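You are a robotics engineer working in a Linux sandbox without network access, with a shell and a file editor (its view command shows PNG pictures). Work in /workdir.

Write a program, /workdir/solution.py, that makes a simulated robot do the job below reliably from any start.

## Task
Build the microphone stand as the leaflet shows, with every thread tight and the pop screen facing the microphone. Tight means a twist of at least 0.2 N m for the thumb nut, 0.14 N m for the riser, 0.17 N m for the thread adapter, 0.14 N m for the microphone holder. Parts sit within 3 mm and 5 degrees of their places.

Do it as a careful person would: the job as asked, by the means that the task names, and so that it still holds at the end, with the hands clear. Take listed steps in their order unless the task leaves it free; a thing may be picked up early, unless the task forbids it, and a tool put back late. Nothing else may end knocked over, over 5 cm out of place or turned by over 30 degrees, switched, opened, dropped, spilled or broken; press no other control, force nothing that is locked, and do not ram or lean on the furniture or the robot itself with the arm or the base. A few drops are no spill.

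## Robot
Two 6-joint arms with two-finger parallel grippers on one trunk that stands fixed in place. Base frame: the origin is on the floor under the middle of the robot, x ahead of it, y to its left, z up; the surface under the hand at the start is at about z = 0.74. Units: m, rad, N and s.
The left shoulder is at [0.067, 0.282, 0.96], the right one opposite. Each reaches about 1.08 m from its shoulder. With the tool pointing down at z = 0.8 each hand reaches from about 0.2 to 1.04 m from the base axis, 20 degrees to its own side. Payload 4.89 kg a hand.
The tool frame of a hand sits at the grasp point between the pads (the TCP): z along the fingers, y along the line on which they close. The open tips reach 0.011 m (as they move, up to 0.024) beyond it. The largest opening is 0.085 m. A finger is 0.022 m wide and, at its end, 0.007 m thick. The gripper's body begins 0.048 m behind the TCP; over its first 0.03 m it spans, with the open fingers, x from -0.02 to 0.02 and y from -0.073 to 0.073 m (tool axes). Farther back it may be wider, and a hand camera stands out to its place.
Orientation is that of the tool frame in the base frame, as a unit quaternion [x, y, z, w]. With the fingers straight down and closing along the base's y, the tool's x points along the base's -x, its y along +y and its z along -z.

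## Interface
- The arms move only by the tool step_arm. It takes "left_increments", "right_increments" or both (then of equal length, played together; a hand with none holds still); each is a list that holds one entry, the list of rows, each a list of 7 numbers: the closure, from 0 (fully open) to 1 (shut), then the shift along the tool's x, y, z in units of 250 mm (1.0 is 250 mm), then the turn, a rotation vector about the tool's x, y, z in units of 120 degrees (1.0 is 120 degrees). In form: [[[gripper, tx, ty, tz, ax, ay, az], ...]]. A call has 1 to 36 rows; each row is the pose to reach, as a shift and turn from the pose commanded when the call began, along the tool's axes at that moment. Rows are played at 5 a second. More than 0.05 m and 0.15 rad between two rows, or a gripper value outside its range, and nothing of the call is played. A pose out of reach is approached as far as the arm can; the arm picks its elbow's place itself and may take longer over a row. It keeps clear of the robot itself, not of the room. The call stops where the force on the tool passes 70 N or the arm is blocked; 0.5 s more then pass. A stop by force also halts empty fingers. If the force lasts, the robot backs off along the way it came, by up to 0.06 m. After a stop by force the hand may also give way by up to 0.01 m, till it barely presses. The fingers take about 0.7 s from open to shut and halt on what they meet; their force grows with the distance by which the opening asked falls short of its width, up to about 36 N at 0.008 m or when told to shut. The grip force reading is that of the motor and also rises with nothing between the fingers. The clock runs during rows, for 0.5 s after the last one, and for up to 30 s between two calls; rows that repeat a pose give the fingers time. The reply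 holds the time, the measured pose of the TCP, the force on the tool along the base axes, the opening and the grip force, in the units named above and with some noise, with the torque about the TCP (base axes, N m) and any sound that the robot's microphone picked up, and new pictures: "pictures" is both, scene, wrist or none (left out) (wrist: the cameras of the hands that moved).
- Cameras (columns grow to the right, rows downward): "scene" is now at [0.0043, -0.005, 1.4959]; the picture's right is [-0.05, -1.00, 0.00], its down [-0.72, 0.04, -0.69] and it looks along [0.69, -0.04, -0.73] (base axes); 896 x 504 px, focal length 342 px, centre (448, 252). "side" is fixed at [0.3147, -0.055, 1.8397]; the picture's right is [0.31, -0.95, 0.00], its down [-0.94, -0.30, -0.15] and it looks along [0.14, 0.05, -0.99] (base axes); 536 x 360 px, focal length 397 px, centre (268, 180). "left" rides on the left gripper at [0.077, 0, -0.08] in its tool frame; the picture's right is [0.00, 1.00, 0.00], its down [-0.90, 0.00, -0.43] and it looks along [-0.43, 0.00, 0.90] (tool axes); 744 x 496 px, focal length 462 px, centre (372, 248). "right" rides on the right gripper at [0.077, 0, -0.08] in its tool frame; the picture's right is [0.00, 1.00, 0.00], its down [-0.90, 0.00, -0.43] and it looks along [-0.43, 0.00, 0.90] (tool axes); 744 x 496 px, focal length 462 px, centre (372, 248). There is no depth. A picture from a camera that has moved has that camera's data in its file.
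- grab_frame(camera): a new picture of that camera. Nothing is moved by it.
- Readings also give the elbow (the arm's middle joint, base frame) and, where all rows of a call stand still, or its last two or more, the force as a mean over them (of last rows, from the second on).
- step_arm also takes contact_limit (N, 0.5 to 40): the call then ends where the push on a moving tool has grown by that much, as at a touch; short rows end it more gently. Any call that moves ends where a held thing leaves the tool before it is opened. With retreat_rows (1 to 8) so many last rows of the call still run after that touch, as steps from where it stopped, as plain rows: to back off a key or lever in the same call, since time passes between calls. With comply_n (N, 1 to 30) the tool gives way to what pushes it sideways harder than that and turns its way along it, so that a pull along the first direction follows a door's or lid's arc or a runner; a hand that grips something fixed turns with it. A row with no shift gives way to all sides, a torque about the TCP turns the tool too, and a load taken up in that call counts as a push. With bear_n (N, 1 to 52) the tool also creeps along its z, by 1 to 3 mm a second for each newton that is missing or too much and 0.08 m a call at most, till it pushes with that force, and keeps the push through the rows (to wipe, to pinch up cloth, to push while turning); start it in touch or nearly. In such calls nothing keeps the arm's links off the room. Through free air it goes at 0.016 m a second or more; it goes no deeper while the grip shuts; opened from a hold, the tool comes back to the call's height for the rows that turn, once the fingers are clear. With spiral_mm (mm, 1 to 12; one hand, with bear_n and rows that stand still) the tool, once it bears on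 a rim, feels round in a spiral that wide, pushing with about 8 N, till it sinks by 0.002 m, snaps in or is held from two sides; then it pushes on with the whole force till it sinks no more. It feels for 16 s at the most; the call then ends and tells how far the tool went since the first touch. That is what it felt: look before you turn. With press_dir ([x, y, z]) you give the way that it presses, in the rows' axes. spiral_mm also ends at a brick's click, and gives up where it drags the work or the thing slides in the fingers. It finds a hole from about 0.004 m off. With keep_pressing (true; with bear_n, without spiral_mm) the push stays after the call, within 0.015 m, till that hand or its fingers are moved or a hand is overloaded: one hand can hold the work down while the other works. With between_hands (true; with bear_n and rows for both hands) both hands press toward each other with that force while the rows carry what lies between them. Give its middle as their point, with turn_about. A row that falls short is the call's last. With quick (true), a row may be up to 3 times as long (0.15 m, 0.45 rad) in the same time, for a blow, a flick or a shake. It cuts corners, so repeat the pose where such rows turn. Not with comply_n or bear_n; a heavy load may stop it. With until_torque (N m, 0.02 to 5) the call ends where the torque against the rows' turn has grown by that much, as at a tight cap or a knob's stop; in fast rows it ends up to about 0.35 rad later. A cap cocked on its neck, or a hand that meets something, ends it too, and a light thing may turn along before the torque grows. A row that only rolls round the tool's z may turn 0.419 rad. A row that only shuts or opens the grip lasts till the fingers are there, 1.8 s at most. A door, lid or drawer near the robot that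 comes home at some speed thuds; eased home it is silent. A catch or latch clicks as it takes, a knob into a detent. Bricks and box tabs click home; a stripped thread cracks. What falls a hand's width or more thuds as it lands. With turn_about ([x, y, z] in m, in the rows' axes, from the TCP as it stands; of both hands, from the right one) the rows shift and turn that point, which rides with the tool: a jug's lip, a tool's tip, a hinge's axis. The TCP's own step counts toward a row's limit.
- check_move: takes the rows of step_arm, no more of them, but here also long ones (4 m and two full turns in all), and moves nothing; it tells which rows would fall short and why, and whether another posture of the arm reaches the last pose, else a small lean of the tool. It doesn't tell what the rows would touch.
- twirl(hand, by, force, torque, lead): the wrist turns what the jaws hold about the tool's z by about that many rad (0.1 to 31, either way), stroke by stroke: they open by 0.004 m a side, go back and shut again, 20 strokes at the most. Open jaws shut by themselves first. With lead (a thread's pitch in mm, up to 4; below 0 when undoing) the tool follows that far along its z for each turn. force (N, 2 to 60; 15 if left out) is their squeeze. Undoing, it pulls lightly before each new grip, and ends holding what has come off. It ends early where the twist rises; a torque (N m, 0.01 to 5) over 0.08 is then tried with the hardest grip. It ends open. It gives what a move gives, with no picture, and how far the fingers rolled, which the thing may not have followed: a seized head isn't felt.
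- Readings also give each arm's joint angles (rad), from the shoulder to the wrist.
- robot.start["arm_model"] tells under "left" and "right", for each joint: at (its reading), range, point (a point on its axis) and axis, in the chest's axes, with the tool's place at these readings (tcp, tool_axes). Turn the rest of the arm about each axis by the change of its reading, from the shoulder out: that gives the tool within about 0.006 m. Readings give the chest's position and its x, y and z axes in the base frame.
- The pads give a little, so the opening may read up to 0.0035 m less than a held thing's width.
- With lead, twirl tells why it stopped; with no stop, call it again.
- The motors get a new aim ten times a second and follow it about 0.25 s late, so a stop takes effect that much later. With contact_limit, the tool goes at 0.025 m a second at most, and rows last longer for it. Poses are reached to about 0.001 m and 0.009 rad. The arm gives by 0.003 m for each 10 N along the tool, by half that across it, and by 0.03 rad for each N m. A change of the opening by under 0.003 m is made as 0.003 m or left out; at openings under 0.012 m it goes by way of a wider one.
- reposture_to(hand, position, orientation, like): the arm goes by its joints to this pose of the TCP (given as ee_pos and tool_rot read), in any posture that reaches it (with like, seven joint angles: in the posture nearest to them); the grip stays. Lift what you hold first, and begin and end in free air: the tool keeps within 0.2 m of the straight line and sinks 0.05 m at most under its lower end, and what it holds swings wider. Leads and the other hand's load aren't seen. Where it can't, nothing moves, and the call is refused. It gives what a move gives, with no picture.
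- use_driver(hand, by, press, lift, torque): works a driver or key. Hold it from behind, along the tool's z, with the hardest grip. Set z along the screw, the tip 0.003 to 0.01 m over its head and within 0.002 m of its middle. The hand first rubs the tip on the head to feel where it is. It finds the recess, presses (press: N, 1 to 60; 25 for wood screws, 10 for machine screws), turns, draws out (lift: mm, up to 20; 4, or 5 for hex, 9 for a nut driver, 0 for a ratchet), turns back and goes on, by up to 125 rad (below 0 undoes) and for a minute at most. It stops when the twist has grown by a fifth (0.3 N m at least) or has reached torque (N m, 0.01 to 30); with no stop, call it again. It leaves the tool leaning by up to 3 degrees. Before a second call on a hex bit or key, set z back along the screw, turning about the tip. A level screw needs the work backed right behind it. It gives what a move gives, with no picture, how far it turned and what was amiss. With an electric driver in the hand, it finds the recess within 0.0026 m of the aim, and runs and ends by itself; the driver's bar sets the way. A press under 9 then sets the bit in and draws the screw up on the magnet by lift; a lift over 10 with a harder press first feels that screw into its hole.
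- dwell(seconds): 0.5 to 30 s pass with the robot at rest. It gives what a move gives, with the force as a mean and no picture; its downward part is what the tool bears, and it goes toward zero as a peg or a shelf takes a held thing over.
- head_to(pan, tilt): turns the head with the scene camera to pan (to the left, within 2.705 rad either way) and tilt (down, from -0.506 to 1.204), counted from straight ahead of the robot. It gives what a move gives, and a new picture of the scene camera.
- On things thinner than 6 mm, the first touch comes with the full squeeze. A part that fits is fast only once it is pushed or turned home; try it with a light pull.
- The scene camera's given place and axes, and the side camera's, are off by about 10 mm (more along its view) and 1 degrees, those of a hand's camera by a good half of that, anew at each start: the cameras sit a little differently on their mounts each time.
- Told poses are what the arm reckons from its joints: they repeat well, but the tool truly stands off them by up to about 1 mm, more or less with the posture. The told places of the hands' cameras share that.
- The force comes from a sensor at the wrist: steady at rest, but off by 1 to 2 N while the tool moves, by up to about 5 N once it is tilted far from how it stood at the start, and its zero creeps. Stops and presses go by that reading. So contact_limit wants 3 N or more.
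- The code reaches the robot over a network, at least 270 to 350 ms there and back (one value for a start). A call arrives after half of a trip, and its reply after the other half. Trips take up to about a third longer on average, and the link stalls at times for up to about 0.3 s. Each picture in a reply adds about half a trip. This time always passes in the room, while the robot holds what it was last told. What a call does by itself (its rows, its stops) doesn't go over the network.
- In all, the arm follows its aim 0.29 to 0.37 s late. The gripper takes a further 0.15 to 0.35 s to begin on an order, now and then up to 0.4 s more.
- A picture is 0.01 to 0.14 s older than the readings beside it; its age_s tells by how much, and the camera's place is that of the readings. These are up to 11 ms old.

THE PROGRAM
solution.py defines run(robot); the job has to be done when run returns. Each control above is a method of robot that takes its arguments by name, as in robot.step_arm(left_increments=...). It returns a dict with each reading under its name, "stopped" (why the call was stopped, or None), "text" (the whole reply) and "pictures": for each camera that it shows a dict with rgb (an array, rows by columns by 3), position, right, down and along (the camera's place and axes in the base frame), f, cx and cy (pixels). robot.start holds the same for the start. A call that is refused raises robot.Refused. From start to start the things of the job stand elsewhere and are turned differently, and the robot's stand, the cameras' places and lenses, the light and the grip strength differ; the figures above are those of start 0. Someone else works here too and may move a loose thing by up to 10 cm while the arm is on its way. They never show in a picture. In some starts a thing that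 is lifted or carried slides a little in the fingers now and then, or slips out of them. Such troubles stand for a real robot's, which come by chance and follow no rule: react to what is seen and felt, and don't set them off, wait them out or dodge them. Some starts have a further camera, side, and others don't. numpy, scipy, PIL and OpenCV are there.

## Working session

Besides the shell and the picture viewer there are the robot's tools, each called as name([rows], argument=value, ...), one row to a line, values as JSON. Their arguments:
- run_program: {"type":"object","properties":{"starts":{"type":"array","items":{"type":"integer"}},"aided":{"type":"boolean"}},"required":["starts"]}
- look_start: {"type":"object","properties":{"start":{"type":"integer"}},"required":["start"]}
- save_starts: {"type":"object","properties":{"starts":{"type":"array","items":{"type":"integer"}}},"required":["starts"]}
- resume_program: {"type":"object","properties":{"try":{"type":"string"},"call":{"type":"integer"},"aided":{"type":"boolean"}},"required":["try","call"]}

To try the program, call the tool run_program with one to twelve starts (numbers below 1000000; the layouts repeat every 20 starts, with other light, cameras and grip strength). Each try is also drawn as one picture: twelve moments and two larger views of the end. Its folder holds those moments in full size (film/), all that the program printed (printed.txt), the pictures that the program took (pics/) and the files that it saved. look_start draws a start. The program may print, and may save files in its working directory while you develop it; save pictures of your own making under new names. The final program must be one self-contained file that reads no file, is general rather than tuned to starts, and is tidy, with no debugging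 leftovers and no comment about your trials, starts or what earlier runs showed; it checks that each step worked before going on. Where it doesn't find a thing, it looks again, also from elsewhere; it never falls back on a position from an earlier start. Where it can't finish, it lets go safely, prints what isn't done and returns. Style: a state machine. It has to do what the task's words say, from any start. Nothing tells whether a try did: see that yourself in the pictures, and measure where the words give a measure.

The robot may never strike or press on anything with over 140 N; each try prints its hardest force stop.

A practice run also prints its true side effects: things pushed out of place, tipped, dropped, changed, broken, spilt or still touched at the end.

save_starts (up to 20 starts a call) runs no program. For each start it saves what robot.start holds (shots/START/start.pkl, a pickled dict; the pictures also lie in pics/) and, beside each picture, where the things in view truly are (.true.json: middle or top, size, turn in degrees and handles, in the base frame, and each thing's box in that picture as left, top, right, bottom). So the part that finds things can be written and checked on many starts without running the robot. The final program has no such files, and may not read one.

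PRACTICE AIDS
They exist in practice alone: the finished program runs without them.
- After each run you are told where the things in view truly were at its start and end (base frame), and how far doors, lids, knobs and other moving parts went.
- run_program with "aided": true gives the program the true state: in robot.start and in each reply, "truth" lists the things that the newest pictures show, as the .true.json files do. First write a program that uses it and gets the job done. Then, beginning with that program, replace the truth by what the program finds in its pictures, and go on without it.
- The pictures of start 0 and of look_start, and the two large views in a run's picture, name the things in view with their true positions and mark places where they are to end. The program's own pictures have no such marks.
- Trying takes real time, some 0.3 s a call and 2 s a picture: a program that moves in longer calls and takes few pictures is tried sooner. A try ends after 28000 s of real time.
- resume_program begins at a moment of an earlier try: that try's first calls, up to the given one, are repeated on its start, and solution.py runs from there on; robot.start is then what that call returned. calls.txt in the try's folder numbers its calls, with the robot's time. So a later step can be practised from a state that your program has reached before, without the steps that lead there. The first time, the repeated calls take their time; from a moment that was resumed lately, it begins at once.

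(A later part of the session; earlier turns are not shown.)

```bash
cd /workdir && cat src/b_parts.py src/b_tool.py src/e_arms.py
```

```text
# ------------------------------------------------------------------------------------------------
# The kit, drawn in millimetres
# ------------------------------------------------------------------------------------------------

STUD_ANGLES = np.array([-30, 90, 210]) * DEG
STUDS = [level(angle) * 54 for angle in STUD_ANGLES]
SOCKET = np.array([0, -60, 0])  # for the pop screen, on the base
BLOCK = np.array([85, 30, 9])  # for the pop screen, on its tray
TRAY_HEIGHT = 9 * MM
POST_HEIGHT = 16 * MM
BASE_HEIGHT = 20 * MM
ON_EDGE = turn(EX * np.pi / 2)


def at(x, y, z=0):
    return Pose(np.array([x, y, z]) * MM)


def rectangle(x0, x1, y0, y1):
    return np.array([(x1, y1), (x0, y1), (x0, y0), (x1, y0)])


def ring_shape(outer, inner, height, chamfer, lead):
    return Shape(Lathe([(inner + lead, 0), (outer - chamfer, 0), (outer, chamfer), (outer, height - chamfer),
                        (outer - chamfer, height), (inner + lead, height), (inner, height - lead), (inner, lead)]))


def socket():
    return Prism(square(18.8, SOCKET[:2]), 19, 36, [square(7.9, SOCKET[:2])])


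def base_shape():
    disc = Lathe([(0, 2), (77.9, 2), (77.9, 16), (74, 19.9), (0, 19.9)])
    studs = [Lathe([(0, 19), (3.9, 19), (3.9, 61.6), (2.7, 62.8), (0, 62.8)], at(*stud)) for stud in STUDS]
    return Shape(disc, *studs, socket(), spacing=2 * MM)


def plate_shape():
    arm, hub = 12.1, 22.1
    root = np.arcsin(arm / hub)
    rim = []
    for angle, stud in zip(STUD_ANGLES, STUDS):
        rim.append(circle(arm, stud[:2], angle - np.pi / 2, angle + np.pi / 2, 16))
        rim.append(circle(hub, (0, 0), angle + root, angle + 120 * DEG - root, 8))
    boss = Lathe([(0, 5), (12.9, 5), (12.9, 19.2), (11.9, 20.2), (3.9, 20.2), (3.9, 26.9), (2.7, 28.1), (0, 28.1)])
    return Shape(Prism(np.concatenate(rim), 0, 6, [circle(4.5, stud[:2], count=20) for stud in STUDS]), boss)


def pop_screen_shape():
    rod = Lathe([(0, 17), (2.9, 17), (2.9, 59.5), (5.8, 59.5), (6.8, 60.5), (6.8, 94), (5.8, 95), (2.9, 95),
                 (2.9, 165), (0, 165)])
    disc = Lathe([(0, -1), (30.5, -1), (30.5, -3), (33, -3), (33.9, -2.1), (33.9, 2.1), (33, 3), (30.5, 3), (30.5, 1),
                  (0, 1)], Pose(UP * 198 * MM, ON_EDGE))
    return Shape(Prism(square(7.4), 0, 18), rod, disc, spacing=1.8 * MM)


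def peg(x, y, radius, height):
    return Lathe([(0, 8), (radius, 8), (radius, 8.4 + height), (radius - 0.6, 9 + height), (0, 9 + height)], at(x, y))


def post(x, y):
    return Lathe([(0, 8), (8, 8), (8, 16), (3.4, 16), (3.4, 19.4), (2.8, 20), (0, 20)], at(x, y))


def washer_tray_shape():
    pegs = [peg(x, y, 3.2, 6) for x in (-105, -50, 5) for y in (-95, -40, 90)]
    posts = [post(x, 25) for x in (-105, -50, 5)] + [post(*(level(a * DEG)[:2] * 54 + [70, 0])) for a in (0, 120, 240)]
    return Shape(Prism(rectangle(-135, 135, -130, 130), 0, 9), *pegs, *posts, spacing=2 * MM)


def tray_block():
    return Prism(square(18.3, BLOCK[:2]), 8, 26.2, [square(8, BLOCK[:2])])


def collar_tray_shape():
    pegs = [peg(-95, -70, 3.8, 7), peg(-95, 70, 3.8, 7), peg(-20, 70, 6.7, 6), post(-95, 0)]
    cup = Lathe([(12.8, 8), (18.8, 8), (18.8, 24), (17.8, 25), (12.8, 25)], at(-20, 0))
    return Shape(Prism(rectangle(-135, 135, -110, 110), 0, 9), *pegs, cup, tray_block(), spacing=2 * MM)


SHAPES = {
    "base": base_shape(),
    "socket": Shape(socket()),
    "block": Shape(tray_block()),
    "bush": ring_shape(11, 4.4, 12.1, 1.3, 1.3),
    "plate": plate_shape(),
    "washer": ring_shape(12, 4.4, 4, 0.5, 0.5),
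    "nut": Shape(Lathe([(4.8, 0), (8.3, 0), (8.3, 4.6), (13.1, 4.6), (13.6, 5.1), (13.6, 14.5), (13.1, 15), (4.1, 15),
                        (4.1, 0.7)])),
    "riser": Shape(Lathe([(4, 0), (11, 0), (11, 7), (11.3, 8), (11.3, 30), (11, 31), (11, 37.8), (4.6, 37.8),
                          (4.6, 50.6), (3.2, 52), (0, 52), (0, 12), (4, 12)])),
    "collar": ring_shape(14.9, 5.2, 5.2, 0.8, 1),
    "adapter": Shape(Lathe([(4.8, 0), (10.5, 0), (11.2, 0.7), (11.2, 17), (10.2, 18), (7.8, 18), (7.8, 23.8), (6.5, 25.1),
                            (0, 25.1), (0, 12), (4.8, 12)])),
    "holder": Shape(Lathe([(8, 0), (12.3, 0), (12.3, 8.3), (16, 14), (16, 36.8), (13.6, 36.8), (12.4, 35.6),
                           (12.4, 13.7), (0, 13.7), (0, 10), (8, 10)])),
    "microphone": Shape(Lathe([(0, 0), (11.8, 0), (11.8, 54), (17, 67.6), (17, 89.8), (13.6, 96.2), (0, 99)]),
                        spacing=2 * MM),
    "windscreen": Shape(Lathe([(17, 0), (23.8, 0), (24.8, 1), (24.8, 29.3), (20.7, 37), (12.6, 42.5), (0, 44), (0, 29),
                               (17, 29)]), spacing=2 * MM),
    "pop screen": pop_screen_shape(),
    "washer tray": washer_tray_shape(),
    "collar tray": collar_tray_shape(),
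    "leaflet": Shape(Prism(rectangle(0, 297, -210, 210), -4, 0, frame=Pose(UP * 4 * MM, turn(-EY * 61 * DEG))),
                     Prism(rectangle(5, 150, -210, 210), 0, 4), spacing=5 * MM),
}


@dataclass(frozen=True)
class Part:
    """How a kind of part looks and is handled, in millimetres."""

    tone: str
    width: float  # between the fingers
    band: tuple  # the heights between which it has that width
    tips: tuple  # heights of the finger tips for a grip from above, best first
    length: float = 0.0  # between its end faces, if it can be held by them
    reversible: bool = False
    torque: float = 0.0  # N m to which its thread is tightened
    pitch: float = 0.0
    squeeze: float = 8  # how far the opening asked falls short of its width
    symmetry: int = 24  # how many of its turns about the upright are tried; all are alike

    @property
    def flat(self):
        """Whether it is so thin that it falls flat by itself when it is let go aslant."""
        return self.band[1] < 5


PARTS = {
    "bush": Part("red", 22, (1.3, 10.8), (3, 5, 7), length=12.1, reversible=True, squeeze=3.5),
    "plate": Part("grey", 26, (7, 19), (8, 11, 14), symmetry=3),
    "washer": Part("grey", 24, (0.5, 3.5), (-1.5, 0.8), reversible=True),
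    "nut": Part("brass", 27, (5, 14.5), (4, 6.5, 9), length=15, torque=0.3, pitch=1.25),
    "riser": Part("grey", 22.6, (8, 30), (14, 19, 24), length=52, torque=0.22, pitch=1.25),
    "collar": Part("blue", 30, (0.8, 4.4), (-1.5, 0.8), reversible=True),
    "adapter": Part("brass", 22.4, (1, 17), (4, 7, 10), length=25.1, torque=0.26, pitch=1.59),
    "holder": Part("grey", 32, (14, 36.8), (15, 20, 26), torque=0.22, pitch=0.94),
    "microphone": Part("grey", 34, (67.6, 89.8), (66, 72, 78)),
    "windscreen": Part("blue", 50, (1, 29), (12, 16, 20), squeeze=5),
    "pop screen": Part("grey", 6.5, (164, 232), (210, 198), symmetry=2),
}
POP_FROM_THE_SIDE = (Part("grey", 13.6, (61, 94), (), symmetry=2), Part("grey", 5.8, (104, 150), (), symmetry=2))


@dataclass(frozen=True, eq=False)
class Step:
    """One part of the leaflet's steps, in millimetres."""

    kind: str
    seat: np.ndarray  # where its underside ends up, in the frame of the base
    entry: float  # how far above its seat it meets what it goes on


def on_studs(kind, height, entry):
    return [Step(kind, stud + UP * height, entry) for stud in STUDS]


STEPS = [
    *on_studs("bush", 20, 43),
    Step("plate", UP * 32, 31),
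    *on_studs("bush", 38, 25),
    *on_studs("washer", 50, 13),
    *on_studs("nut", 54, 7.5),
    Step("riser", UP * 52, 4.9),
    Step("collar", UP * 90, 14),
    Step("adapter", UP * 95, 4.8),
    Step("holder", UP * 113, 2.8),
    Step("microphone", UP * 127.3, 23),
    Step("windscreen", UP * 197, 29),
    Step("pop screen", SOCKET + UP * 20, 16),
]


# ------------------------------------------------------------------------------------------------
# The gripper's outline
# ------------------------------------------------------------------------------------------------

FULL_OPENING = 85.2 * MM
CAMERA_IN_TOOL = Pose([0.077, 0, -0.08], turn(-EY * 25.46 * DEG) @ turn(UP * 90 * DEG))


def tip_reach(gap):
    """How far the finger tips reach beyond the TCP at this opening."""
    return np.sqrt((57.5 * MM) ** 2 - (gap / 2 - 5.7 * MM) ** 2) - 33 * MM


def gripper_boxes(gap):
    """Low and high corners, in the tool frame, of boxes that enclose the hand; the pads come first."""
    half, tip = gap / 2 / MM, tip_reach(gap) / MM
    finger = [((-6.5, half, tip - 10), (6.5, half + 7.5, tip)),
              ((-11, half, tip - 38), (11, half + 7.5, tip - 1.5)),
              ((-9, half + 5, tip - 40), (9, half + 17, tip - 11)),
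              ((-21, half, tip - 62), (21, half + 34, tip - 36))]
    boxes = []
    for low, high in finger:
        boxes += [(low, high), ((low[0], -high[1], low[2]), (high[0], -low[1], high[2]))]
    span = 66 + half / 4
    boxes += [((-12, -half - 47, -60), (12, half + 47, -38)), ((-24, -span, -100), (24, span, -46)),
              ((-58, -43, -150), (45, 43, -78)), ((40, -26, -128), (108, 26, -66))]
    return np.array(boxes) * MM


def box_corners(boxes):
    return np.stack([boxes[:, picks, (0, 1, 2)] for picks in product((0, 1), repeat=3)], 1)


def box_distances(boxes, points):
    """For each box, the signed distance to the nearest of the points."""
    along = np.ascontiguousarray(points.T)
    excess = np.maximum(boxes[:, 0, :, None] - along, along - boxes[:, 1, :, None])
    outside = np.sqrt((np.maximum(excess, 0) ** 2).sum(1))
    return (outside + np.minimum(excess.max(1), 0)).min(1, initial=np.inf)


def segment_distance(a, b, points):
    share = np.clip((points - a) @ (b - a) / ((b - a) @ (b - a)), 0, 1)
    return norm(points - a - share[:, None] * (b - a)).min(initial=np.inf)


def pads_shape():
    """The ends of the open fingers, in the tool frame."""
    tip, half = tip_reach(FULL_OPENING) / MM, FULL_OPENING / 2 / MM
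    face = np.concatenate([[(11, tip - 13)], circle(4.85, (6.15, tip - 4.85), 0, np.pi / 2, 5),
                           circle(4.85, (-6.15, tip - 4.85), np.pi / 2, np.pi, 5), [(-11, tip - 13)]])
    shape = Shape(*[Prism(face, *sorted(side * np.array([half + 0.1, half + 6.6])), frame=Pose(R=ON_EDGE))
                    for side in (-1, 1)], spacing=MM)
    shape.creases = shape.creases[shape.creases[:, 0, 2] > (tip - 11) * MM]
    return shape


SHAPES["pads"] = pads_shape()

# ------------------------------------------------------------------------------------------------
# The arms
# ------------------------------------------------------------------------------------------------

ROLL_LIMIT = 2.85
ROW_TURN = 0.13
FIRST_TURN = 2.9  # by which a thread is started before the fingers let go of it


class Trouble(Exception):
    """A move or a step didn't go as planned."""


class Linkage:
    """Where an arm's links are for a pose of its tool, with the elbow up and the wrist above the hand."""

    def __init__(self, model, chest, side):
        points = np.array(model["point"]) + chest
        self.side, self.shoulder = side, points[0]
        across = np.array(model["axis"][1])
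        self.upper = norm(np.cross(points[3] - points[1], across))
        self.fore = norm(np.cross(points[4] - points[3], across))
        self.offset = abs((points[5] - points[0]) @ across)
        self.wrist = norm(points[5] - points[4])
        self.neck = abs((points[6] - points[5]) @ model["axis"][5])
        self.hand = abs((np.array(model["tcp"]) + chest - points[5]) @ model["axis"][6])

    def wrist_axes(self, position, pointing):
        """The wrist's centre, the elbow's axis and the direction from which the hand's roll is counted."""
        centre = position - pointing * self.hand
        out = centre - self.shoulder
        azimuth = heading(out) + self.side * np.arcsin(self.offset / max(norm(out[:2]), self.offset))
        across = level(azimuth + np.pi / 2)
        return centre, across, unit(np.cross(pointing, across))

    def roll(self, tool):
        zero = self.wrist_axes(tool.p, tool.z)[2]
        return np.arctan2(np.cross(zero, -tool.R[:, 0]) @ tool.z, zero @ -tool.R[:, 0])

    def tool(self, position, pointing, roll):
        x = -turn(pointing * roll) @ self.wrist_axes(position, pointing)[2]
        return Pose(position, np.c_[x, np.cross(pointing, x), pointing])

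    def links(self, tool):
        """The arm as capsules (end, end, radius) from the hand up, or None where it can't take the pose."""
        centre, across, zero = self.wrist_axes(tool.p, tool.z)
        outward = across * self.side
        second = centre - zero * self.neck
        first = second + outward * self.wrist
        line = first - self.shoulder - outward * (self.wrist - self.offset)
        span = norm(line)
        if not 0.24 < span < 0.992 * (self.upper + self.fore) or abs(tool.z @ across) > 0.9:
            return None
        along = (span ** 2 + self.upper ** 2 - self.fore ** 2) / (2 * span)
        elbow = self.shoulder + unit(line) * along + np.cross(unit(line), across) * np.sqrt(self.upper ** 2 - along ** 2)
        return [(tool.p - tool.z * 0.18, centre - tool.z * 0.025, 0.052),
                (centre, second - zero * 0.025, 0.052),
                (second, first + outward * 0.04, 0.056),
                (first, elbow, 0.054),
                (elbow + outward * 0.01, elbow - outward * 0.16, 0.068),
                (elbow - outward * self.offset, self.shoulder - outward * self.offset, 0.066)]

    def raised(self, tool, height):
        """The pose straight above this one, as near to that height as the arm reaches."""
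        for z in np.arange(height, tool.p[2], -0.01):
            if self.links(Pose([*tool.p[:2], z], tool.R)):
                return Pose([*tool.p[:2], z], tool.R)
        return tool

    def hull(self, tool):
        """Points on the surface of the arm and of its open hand."""
        ways = unit(np.array([way for way in product((-1.0, 0, 1), repeat=3) if any(way)]))
        rings = [centre + ways * radius for a, b, radius in self.links(tool)
                 for centre in np.linspace(a, b, 2 + int(norm(b - a) / 0.06))]
        return np.concatenate(rings + [tool.to_world(box_corners(gripper_boxes(FULL_OPENING)).reshape(-1, 3))])

    def between(self, start, goal, shares):
        """Poses on the straight way from start to goal, rolling the way that the wrist allows."""
        rolls = self.roll(start), self.roll(goal)
        return [self.tool(start.p + (goal.p - start.p) * s, unit(start.z + (goal.z - start.z) * s),
                          rolls[0] + (rolls[1] - rolls[0]) * s) for s in shares]

    def distance(self, start, goal):
        """The shift and the turn on the way from start to goal."""
        poses = self.between(start, goal, np.linspace(0, 1, 5))
        return norm(goal.p - start.p), sum(angle_from(a, b) for a, b in zip(poses, poses[1:]))

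    def paced(self, start, goal, pace):
        """Poses from start to goal, eased at both ends, and at most pace and one row's turn apart."""
        shares = np.linspace(0, 1, 25)
        poses = self.between(start, goal, shares)
        progress = np.cumsum([0] + [max(norm(b.p - a.p) / pace, angle_from(a, b) / ROW_TURN)
                                    for a, b in zip(poses, poses[1:])])
        count = int(np.ceil(1.3 * progress[-1])) + (norm(goal.p - start.p) > 2 * MM or angle_from(start, goal) > 0.01)
        time = np.arange(1, count + 1) / max(count, 1)
        eased = time - 0.3 * np.sin(2 * np.pi * time) / (2 * np.pi)
        return self.between(start, goal, np.interp(eased * progress[-1], progress, shares))


class Arm:
    """One arm with its gripper and camera."""

    ROWS_PER_CALL = 34

    def __init__(self, robot, name):
        self.robot, self.name = robot, name
        side = 1 if name == "left" else -1
        self.linkage = Linkage(robot.start["arm_model"][name], np.array(robot.start["chest position"]), side)
        self.park = self.linkage.tool(np.array([0.3, 0.32 * side, 1.2]), -UP, 0.0)
        self.keep_out = np.zeros((0, 3))  # the other arm in its park
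        self.camera = Camera()
        self.reply = robot.start
        self.bias = np.zeros(3)  # of the position read, from the one that goes with the pictures
        self.aim = self.pose
        self.opening = self.gap
        self.load = None  # the part held, in the tool frame
        self.part = None  # how it is held

    def reading(self, name):
        return self.reply[f"{self.name}_{name}"]

    @property
    def pose(self):
        return Pose(self.reading("ee_pos") - self.bias, Rotation.from_quat(self.reading("tool_rot")).as_matrix())

    @property
    def gap(self):
        return self.reading("finger_gap")

    def holds(self):
        """Whether the fingers, told to close, have halted on the part."""
        return self.opening + MM < self.gap and -4.5 < self.gap / MM - self.part.width < 2

    def call(self, control, **arguments):
        try:
            self.reply = getattr(self.robot, control)(**arguments)
        except self.robot.Refused as refusal:
            raise Trouble(f"the {self.name} arm refused a move: {refusal}") from refusal
        return self.reply["stopped"]

    def play(self, poses, pictures="none", **options):
        """Plays one call of rows; returns why it was stopped, if it was."""
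        closure = float(np.clip(1 - self.opening / FULL_OPENING, 0, 1))
        steps = [self.aim.inverse() @ pose for pose in poses]
        rows = [[closure, *(step.p / 0.25).tolist(), *(turn_vector(step.R) / (120 * DEG)).tolist()] for step in steps]
        stopped = self.call("step_arm", pictures=pictures, **{f"{self.name}_increments": [rows]}, **options)
        self.aim = self.pose if stopped else poses[-1]
        if self.load and not self.holds():
            raise Trouble(f"the {self.load.kind} has slipped out of the fingers")
        return stopped

    def follow(self, waypoints, pace, repeats, picture=False, **options):
        """Plays eased straight moves whose longest step is pace; returns why they were stopped, if they were."""
        legs = zip([self.aim, *waypoints], waypoints)
        rows = [pose for start, goal in legs for pose in self.linkage.paced(start, goal, pace)]
        rows += [waypoints[-1]] * repeats
        stopped = None
        while rows and not stopped:
            turns = np.cumsum([angle_from(a, b) for a, b in zip([self.aim] + rows, rows)])
            count = min(self.ROWS_PER_CALL, int(np.searchsorted(turns, 2.9)))
            batch, rows = rows[:count], rows[count:]
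            stopped = self.play(batch, "wrist" if picture and not rows else "none", **options)
        return stopped

    def travel(self, *waypoints, pace=0.044, picture=False):
        """Moves through free air."""
        stopped = self.follow(waypoints, pace, 2 if picture else 1, picture)
        if stopped:
            raise Trouble(f"the {self.name} arm was stopped: {stopped}")
        shift, angle = norm(self.pose.p - self.aim.p), angle_from(self.aim, self.pose)
        if shift > 2.5 * MM or angle > 0.015:
            self.aim = self.pose
            if shift > 15 * MM or angle > 0.06:
                raise Trouble(f"the {self.name} arm fell short of its goal")

    def feel(self, *waypoints, limit=5.0, pace=4 * MM):
        """Moves slowly; returns whether it stopped at a touch."""
        return bool(self.follow(waypoints, pace, 1, contact_limit=limit))

    def touch_down(self):
        """Rests the finger tips lightly on the floor just below them, or they would ride over a flat part."""
        if self.feel(self.aim.shifted(-UP * 4 * MM), limit=4, pace=1.5 * MM):
            self.play([self.aim.shifted(-UP * 0.7 * MM)] * 2)

    def grip(self, opening):
        self.opening = float(np.clip(opening, 0, FULL_OPENING))
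        self.play([self.aim] * 3)

    def squeeze(self):
        self.grip((self.part.width - self.part.squeeze) * MM)

    def release(self, play):
        """Lets go of the load, opening this much wider than it is."""
        self.load = None
        self.grip(self.part.width * MM + play)

    def seek(self, radius):
        """Bears down lightly and circles, so that the foot of the load can sink into a hole nearby."""
        start, foot = self.aim, (self.aim @ self.load.pose).p
        rows = [start.turned(turn(UP * 0.05 * np.sin(5 * np.pi * s)), foot).shifted(level(8 * np.pi * s) * radius * s)
                for s in np.linspace(0, 1, 33)]
        self.play(rows + [start] * 2, bear_n=max(2.0 + self.reading("force")[2], 1.0), press_dir=(-start.R[2]).tolist())
        self.aim = Pose([*start.p[:2], self.pose.p[2]], start.R)

    def screw(self, axis, angle):
        """Turns the hand clockwise about an upright axis, bearing on it lightly and following a thread."""
        start = self.aim.shifted(-UP * 0.5 * MM)
        angles = np.r_[np.linspace(0, angle, int(angle / 0.12) + 2), angle]
        lead = -UP * self.part.pitch * MM / (2 * np.pi)
        self.play([start.turned(turn(-UP * a), axis).shifted(lead * a) for a in angles], until_torque=0.1)

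    def is_held_down(self):
        """Tries a light pull."""
        start, height = self.aim, self.pose.p[2]
        self.play([start.shifted(UP * 2 * MM)] * 3)
        rise = self.pose.p[2] - height
        self.play([start])
        return rise < 0.8 * MM

    def twirl(self):
        """Screws on, stroke by stroke; returns how far the fingers rolled and whether the torque was reached."""
        stopped = self.call("twirl", hand=self.name, by=20.0, lead=self.part.pitch, torque=self.part.torque)
        self.aim, self.opening = self.pose, self.gap
        return self.reply["fingers rolled"], "torque asked" in (stopped or "")

    def view(self):
        """The picture that came with the last move, or else a new one; the hand must be at rest in free air."""
        if self.name not in (self.reply.get("pictures") or {}):
            self.play([self.aim] * 2, "wrist")
        view = View(self.reply["pictures"][self.name], self.camera, self.gap)
        self.bias, self.aim = self.reading("ee_pos") - view.tool.p, view.tool
        return view
```

```bash
cd /workdir && cat lib.py dev_log.py dev_mom.py exp_3.py exp_a.py dev_rec.py
```

```text
import glob,pickle,sys,json,time
from sheet import sheet,gam
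exec(compile(''.join(open(f).read() for f in sorted(glob.glob('/workdir/src/*.py'))),'build.py','exec'))
open('/workdir/build.py','w').write(''.join(open(f).read() for f in sorted(glob.glob('/workdir/src/*.py'))))
np.set_printoptions(precision=2,suppress=True,linewidth=170)
def overlay(view,things,around=None,half=80,zoom=4,others=None,col=(0,255,0)):
    c=view.project(things[0].middle if around is None else around)
    M=np.array([[zoom,0,(half-c[0])*zoom],[0,zoom,(half-c[1])*zoom]],float)
    im=cv2.warpAffine(gam(view.rgb),M,(int(2*half*zoom),int(2*half*zoom)),flags=cv2.INTER_CUBIC)
    for t in things:
        l=outline(view,t,things if others is None else others)
        for p in (l.pixels-c+half)*zoom: cv2.circle(im,(int(round(p[0])),int(round(p[1]))),1,col,-1)
    return np.ascontiguousarray(im[::-1,::-1])
import rd
_C={}
def calls(run):
    if run not in _C: _C[run]=rd.calls(run,pics=False)
    return _C[run]
def mkT(d): return Thing(d['kind'],Pose(*d['pose']),d['match'],d['standing'])
def moments(run,what=None):
    f=open(f'/workdir/runs/{run}/moments.pkl','rb')
    while True:
        try: x=pickle.load(f)
        except EOFError: return
        for e in x if isinstance(x,list) else [x]:
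            if what is None or e['what']==what: yield e
def scene_of(e):
    s=e['scene']; sc=Scene(Bench(*s['bench']),mkT(s['base']),{k:mkT(t) for k,t in s['fixtures'].items()},[mkT(t) for t in s['loose']],s['done'])
    if 'column' in s: sc.column=Pose(*s['column']); sc.failed=[Pose(*p) for p in s['failed']]
    return sc
def arms_of(run):
    class R: start=pickle.load(open(f'/workdir/runs/{run}/calls.pkl','rb'))[2]
    arms=[Arm(R,n) for n in ('left','right')]
    for a,o in zip(arms,arms[::-1]): a.keep_out=o.linkage.hull(o.park)
    return arms
def moment(run,what,n): return [e for e in moments(run,what) if e['n']==n][0]
def views_of(run,e):
    out=[]
    for v in e['views']:
        c=Camera(); c.offset=Pose(*v['offset']); c.zoom=v['zoom']; c.wood=v['wood']; c.calibrated=True; c.mount=Pose(*v['mount']) if v.get('mount') else CAMERA_IN_TOOL
        out.append(View(rd.unpack(calls(run)[v['n']][2])['pictures'][v['hand']],c,v['gap']))
    return out

LOG=None; ROBOT=None
def say(*a): print(*[round(float(x),2) if isinstance(x,(float,np.floating)) else x for x in a],file=LOG,flush=True)
np.set_printoptions(precision=1,suppress=True,linewidth=170,legacy='1.25')
def extra(r): return ' | '.join(l for l in r['text'].split('\n') if not l.startswith(('t:','left_','right_','chest','head','left joints','right joints','hardest','stops so')))
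NAMES={'bush':'rubber bush','washer':'load washer','nut':'thumb nut','collar':'blue collar','microphone':'grey microphone','windscreen':'blue windscreen','pop screen':'pop screen'}
def true_in_hand(view,load):
    ts=ROBOT.last.get('truth') or []
    if isinstance(ts,dict): ts=ts.get('things',[])
    ts=[t for t in ts if t.get('name')==NAMES.get(load.kind) and 'centre' in t]
    ds=[view.tool.to_local(np.array(t['centre']))-load.middle for t in ts]
    ds=[d for d in ds if norm(d)<.02]
    return f'TRUE {min(ds,key=norm)*1e3}' if ds else ''
def true_of(name,near):
    ts=[t for t in ROBOT.last.get('truth') or [] if t.get('name')==name]
    return ts and f"TRUE {(np.array(ts[0]['centre'])-near)*1e3} tilt {ts[0]['tilt']}"
def _wrap(owner,name,after,before=None):
    old=getattr(owner,name) if owner else globals()[name]
    def new(*a,**k):
        b=before(*a,**k) if before else None
        r=old(*a,**k); after(r,b,*a,**k); return r
    setattr(owner,name,new) if owner else globals().__setitem__(name,new)
def _d(t): return f'{t.kind[:3]}:{"S"*bool(t.standing)}{t.pose.tilt/DEG:.0f}@{t.middle[0]:.3f},{t.middle[1]:.3f}/{t.match*100:.0f}'
def _state(name):
    old=getattr(Job,name)
    def new(self):
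        if name!='choose': say(f'#{ROBOT.n} t{ROBOT.t:.0f} {name.upper()} {self.arm.name[0]}',(f'{self.scene.done}:{self.step.kind}' if self.scene and self.scene.done<len(STEPS) else ''),f'try {self.tries}' if self.tries>1 else '')
        if name=='pick':
            g=self.grip; say('   plan',_d(g.thing),f'cost {g.cost:.1f} lean {lean_of(g.tool)/DEG:.0f} roll {self.arm.linkage.roll(g.tool):.1f} open {g.opening*1e3:.0f} tip {g.hold.to_local(UP*tip_reach(g.part.width*MM))[2]*1e3:.1f}', f'-> {g.place.p[0]:.2f},{g.place.p[1]:.2f} tilt {g.place.tilt/DEG:.0f}' if g.place else '')
        try: return old(self)
        except Trouble as e: say(f'!! #{ROBOT.n} TROUBLE in {name}:',e); raise
    setattr(Job,name,new)
for _s in State:
    if _s is not State.END: _state(_s.name.lower())
def _a(r,b,self,views,others=(),search=False):
    t=self.base if r else Thing('base',b)
    say('   base',r,'search'*search,(self.base.pose.p-b.p)*1e3,wrap(heading(self.base.pose.R[:,0])-heading(b.R[:,0]))/DEG,'m',self.base.match if r else agreement(views,t,self.stand[1:]+list(others))[0])
_wrap(Scene,'sight_base',_a,lambda self,*a,**k:self.base.pose)
def _a(r,b,self,view,t):
    say('   loose',r,(t.middle-b.to_world(t.shape.middle))*1e3,angle_between(t.pose.z,b.z)/DEG,'m',agreement([view],t,self.things)[0],'of',t.match,'tone',tone_share(view,t,self.things))
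_wrap(Scene,'sight_loose',_a,lambda self,view,t:t.pose)
def _a(r,b,self,views,step):
    s=self.seated(step).pose; t=r or Thing(step.kind,s)
    if step.kind=='pop screen': say('   lean',turn_vector(s.R.T@t.pose.R)/DEG,true_of('pop screen',self.seated(step).middle))
    say('   seated',r and (r.pose.p-s.p)*1e3,'m',agreement(views,t,self.things)[0],'tone',tone_share(views[-1],t,self.things),'col',self.column.p[:2]*1e3)
_wrap(Scene,'sight_seated',_a)
_wrap(Scene,'take_in',lambda r,b,self,views,c:say('   survey',f'{c[0]:.2f},{c[1]:.2f}',len(views),'new',' '.join(_d(t) for t in self.loose if t not in b),'| gone',' '.join(_d(t) for t in b if t not in self.loose),'| missing',dict(self.missing)),lambda self,*a:list(self.loose))
_wrap(None,'sight_load',lambda r,b,view,load:say('   load',(r.pose.p-load.pose.p)*1e3,'tilt',turn_vector(r.pose.R@load.pose.R.T)/DEG,'m',r.match,'SAME'*(r is load),'at',r.pose.p*1e3,true_in_hand(view,r)))
_wrap(None,'calibrate',lambda r,b,views,near:say('   calibrate',r and (r.pose.p*1e3,round(heading(r.pose.R[:,0])/DEG,1),round(r.match,2)),views[0].camera.offset.p*1e3))
_wrap(Arm,'feel',lambda r,b,self,*w,**k:say('   feel',r,(self.pose.p-w[-1].p)*1e3,np.array(self.reading('force')),f'gap {self.gap*1e3:.0f}') if r or self.load else None)
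_wrap(Arm,'grip',lambda r,b,self,o:say('   grip',o*1e3,self.gap*1e3,self.reading('grip_force'),(self.pose.p-self.aim.p)*1e3,np.array(self.reading('force'))) if self.gap>o+.002 or self.load else None)
_wrap(Arm,'screw',lambda r,b,self,*a:say('   screw',(self.pose.p-b.p)*1e3,np.array(self.reading('force')),self.reading('moment'),extra(self.reply)),lambda self,*a:self.pose)
_wrap(Arm,'is_held_down',lambda r,b,self:say('   held',r,(ROBOT.prev[self.name+'_ee_pos'][2]-b)*1e3,ROBOT.prev.get(self.name+'_mean force')),lambda self:self.reading('ee_pos')[2])
_wrap(Arm,'twirl',lambda r,b,self:say('   twirl',r,(self.pose.p-b.p)*1e3,f'gap {self.gap*1e3:.0f}',extra(self.reply)),lambda self,*a:self.pose)
_wrap(Arm,'seek',lambda r,b,self,rad:say('   seek',rad*1e3,(self.pose.p-b.p)*1e3,np.array(self.reading('force')),extra(self.reply)),lambda self,*a:self.pose)
_wrap(Scene,'sight_block',lambda r,b,self,*a:say('   block',(self.in_block(0).p-b.p)*1e3),lambda self,*a:self.in_block(0))
def _c(self,*a,**k): ROBOT.prev=self.reply
def _a(r,b,self,*a,**k):
    e=extra(self.reply)
    if e and a[0]=='step_arm' and 'as much as was asked' not in e: say('   note',f'#{ROBOT.n}',e[:300])
_wrap(Arm,'call',_a,_c)
def run(robot):
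    global LOG,ROBOT,JOB
    if LOG is None: LOG=open('log.txt','w'); robot=Rec(robot)
    ROBOT=robot; JOB=Job(robot)
    try: JOB.run()
    except Exception: say(_tb.format_exc()); raise
    say('END',f't{ROBOT.t:.0f}',JOB.scene and JOB.scene.done)
_wrap(Arm,'touch_down',lambda r,b,self:say('   down',(self.pose.p-b.p)*1e3,np.array(self.reading('force'))),lambda self:self.pose)

# moments: what the program knew at each state and sighting
_MOM=None
def _P(p): return None if p is None else (p.p.copy(),p.R.copy())
def _T(t): return None if t is None else dict(kind=t.kind,pose=_P(t.pose),match=t.match,standing=t.standing)
def _S(s): return s and dict(bench=(s.bench.height,s.bench.low,s.bench.high),base=_T(s.base),fixtures={k:_T(t) for k,t in s.fixtures.items()},loose=[_T(t) for t in s.loose],done=s.done,column=_P(s.column),failed=[_P(p) for p in s.failed])
def _V(v): return dict(n=v.n,hand=v.hand,gap=v.gap,offset=_P(v.camera.offset),mount=_P(v.camera.mount) if hasattr(v.camera,"mount") else None,zoom=v.camera.zoom,wood=v.camera.wood)
def _put(**e):
    global _MOM
    if _MOM is None: _MOM=open('moments.pkl','wb')
    _pk.dump(dict(n=ROBOT.n,scene=_S(JOB.scene),**e),_MOM); _MOM.flush()
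_oi=View.__init__
def _init(self,picture,camera,gap): _oi(self,picture,camera,gap); self.n=ROBOT.n; self.hand=JOB.arm.name
View.__init__=_init
def _hook(owner,name,rec):
    old=getattr(owner,name) if owner else globals()[name]
    def new(*a,**k): _put(what=name,**rec(*a,**k)); return old(*a,**k)
    setattr(owner,name,new) if owner else globals().__setitem__(name,new)
_hook(Scene,'take_in',lambda s,views,c:dict(views=[_V(v) for v in views],centre=c))
_hook(Scene,'sight_seated',lambda s,views,step:dict(views=[_V(v) for v in views]))
_hook(Scene,'sight_loose',lambda s,view,t:dict(views=[_V(view)],thing=_T(t)))
_hook(None,'sight_load',lambda view,load,*a:dict(views=[_V(view)],thing=_T(load)))
def _J(j):
    a,g=j.arm,j.grip
    return dict(hand=a.name,aim=_P(a.aim),gap=a.gap,load=_T(a.load),width=a.part and a.part.width,grip=g and dict(thing=_T(g.thing),hold=_P(g.hold),opening=g.opening,place=_P(g.place),width=g.part.width))
for _s in ('choose','pick','set_down','mount'): _hook(Job,_s,_J)

import os as _os
START=int(_os.getcwd().split('start')[-1]); _rng=np.random.default_rng(START)
_K=['plate','washer','nut','riser','collar','adapter','holder','microphone','windscreen']
DROP=['pop screen']+([] if START in (20,39) else [_K[START%9],_K[(START+4)%9]])
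_olu=Job.line_up
def line_up(self,hover):
    arm=self.arm; k=arm.load.kind
    if k in DROP:
        DROP.remove(k); sp=Space(self.scene,arm)
        goal=plan_mount(sp,self.step,arm.part,arm.load.pose,arm.linkage.roll(arm.aim))[1]
        way=sp.route(arm.aim,(goal@arm.load.pose.inverse()).shifted(hover),arm.gap,arm.load)
        poses=list(sp.way([arm.aim]+way)); f=_rng.uniform(.05,.95); n=int(f*len(poses))
        arm.travel(*poses[1:n+2]); say('   DROP',k,f,((arm.aim@arm.load.pose).p-self.scene.base.pose.p)*1e3)
        load,arm.load=arm.load,None; o=arm.opening; arm.grip(arm.part.width*MM+12*MM); arm.play([arm.aim]*3); arm.grip(o); arm.load=load
        raise Trouble(f'forced drop of the {k}')
    return _olu(self,hover)
Job.line_up=line_up

import os as _os
START=int(_os.getcwd().split('start')[-1])
def only(*kinds):
    STEPS[:]=[s for k in kinds for s in [x for x in STEPS if x.kind==k][:1]]
def pop_trials(times):
    only('pop screen'); count=[0]
    old_ver=Job.verify
    def verify(self):
        r=old_ver(self); sc=self.scene
        if sc.done and count[0]<times:
            count[0]+=1; sc.done=0; self.steadied=0; arm=self.arm
            s=sc.seated(STEPS[0]).pose; self.go(arm.linkage.tool(np.r_[s.p[:2],1.07],-UP,arm.linkage.roll(arm.aim)*0.4))
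            t=fit_socketed([arm.view()],s,sc.things); say('   LEAN',turn_vector(s.R.T@t.pose.R)/DEG,t.match,true_of('pop screen',sc.seated(STEPS[0]).middle)); sc.loose.append(t)
        return r
    Job.verify=verify
def drops(kinds,tilt=0,times=1):
    """opens the fingers in the lift, and puts a part down again instead of mounting it"""
    rng=np.random.default_rng(START); dropped=Counter(); todo=list(kinds)
    def promote():
        k=next(i for i,s in enumerate(STEPS) if s.kind==todo[0]); STEPS.insert(0,STEPS.pop(k))
    promote()
    untouched=[]; start=[None]; old_pick=Job.pick
    def pick(self): start[0]=self.grip.tool.p; return old_pick(self)
    Job.pick=pick
    def fenced(old): return lambda space,thing,*a: None if thing.kind==todo[0] and any(norm(thing.middle-p)<.004 for p in untouched) else old(space,thing,*a)
    globals().update(plan_direct=fenced(plan_direct),plan_shift=fenced(plan_shift))
    old_mount=Job.mount; old_down=Job.set_down
    def mount(self):
        arm=self.arm; k=arm.load.kind
        if dropped[k]<times:
            dropped[k]+=1; sc=self.scene; untouched[:]=[t.middle for t in sc.loose if t.kind==k]
            way=unit((sc.base.pose.p-arm.aim.p)*[1,1,0]); far=rng.uniform(0,.08); tip=rng.uniform(-1,1)*tilt*DEG
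            goal=Pose(arm.aim.p+way*far+UP*rng.uniform(0,.04),arm.aim.R@turn(EY*tip)); sp=Space(sc,arm)
            while sp.room(goal,.06,arm.load)<.008 or sp.room(goal.shifted(way*.03),.06,arm.load)<.008: goal=goal.shifted(UP*.01)
            self.go(goal,picture=False); say('   DROP',k,(goal.p-start[0])*1e3,tip/DEG)
            load,arm.load=arm.load,None; o=arm.opening; arm.opening=arm.part.width*MM+14*MM; arm.travel(arm.aim.shifted(way*.03+UP*.01),pace=.012); arm.grip(o); arm.load=load
            raise Trouble('dropped')
        say('   RECOVERED',k,'tries',self.tries)
        self.carries=1; old_down(self); del todo[0]; self.tries=self.searched=0; self.scene.failed.clear()
        if not todo: return State.FINISH
        promote()
        return State.CHOOSE
    Job.mount=mount
    old_fin=Job.finish
    def finish(self):
        if len(todo)>1 and self.scene and not self.arm.load:
            say('!! GAVE UP',todo[0]); del todo[0]; promote(); self.tries=self.searched=0; self.scene.failed.clear(); return State.CHOOSE
        return old_fin(self)
    Job.finish=finish


import pickle as _pk, time as _time, traceback as _tb
def _pack(r):
    r=dict(r)
    if r.get('pictures'): r['pictures']={h:{**p,'rgb':cv2.imencode('.png',p['rgb'],[cv2.IMWRITE_PNG_COMPRESSION,1])[1]} for h,p in r['pictures'].items()}
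    return r
class Rec:
    """records every call and reply"""
    def __init__(s,robot):
        s._r=robot; s.start=robot.start; s.Refused=robot.Refused; s.n=0; s.f=open('calls.pkl','wb'); _pk.dump(('start',{},_pack(robot.start)),s.f); s.tf=open('times.txt','w'); s.t=robot.start['t']; s.w=_time.time()
    def __getattr__(s,name):
        if name.startswith('__'): raise AttributeError(name)
        def f(**k):
            t0=_time.time()
            try: r=getattr(s._r,name)(**k)
            except s.Refused as e: _pk.dump((name,k,{'refused':str(e)}),s.f); s.f.flush(); raise
            t1=_time.time(); s.n+=1; s.last=r; _pk.dump((name,k,_pack(r)),s.f); s.f.flush()
            print(s.n,name,'sim %.1f'%(r['t']-s.t),'real %.1f'%(t1-t0),'think %.1f'%(t0-s.w),'pics',len(r.get('pictures') or {}),_time.strftime('%H:%M:%S'),file=s.tf,flush=True); s.t=r['t']; s.w=t1
            return r
        return f
```

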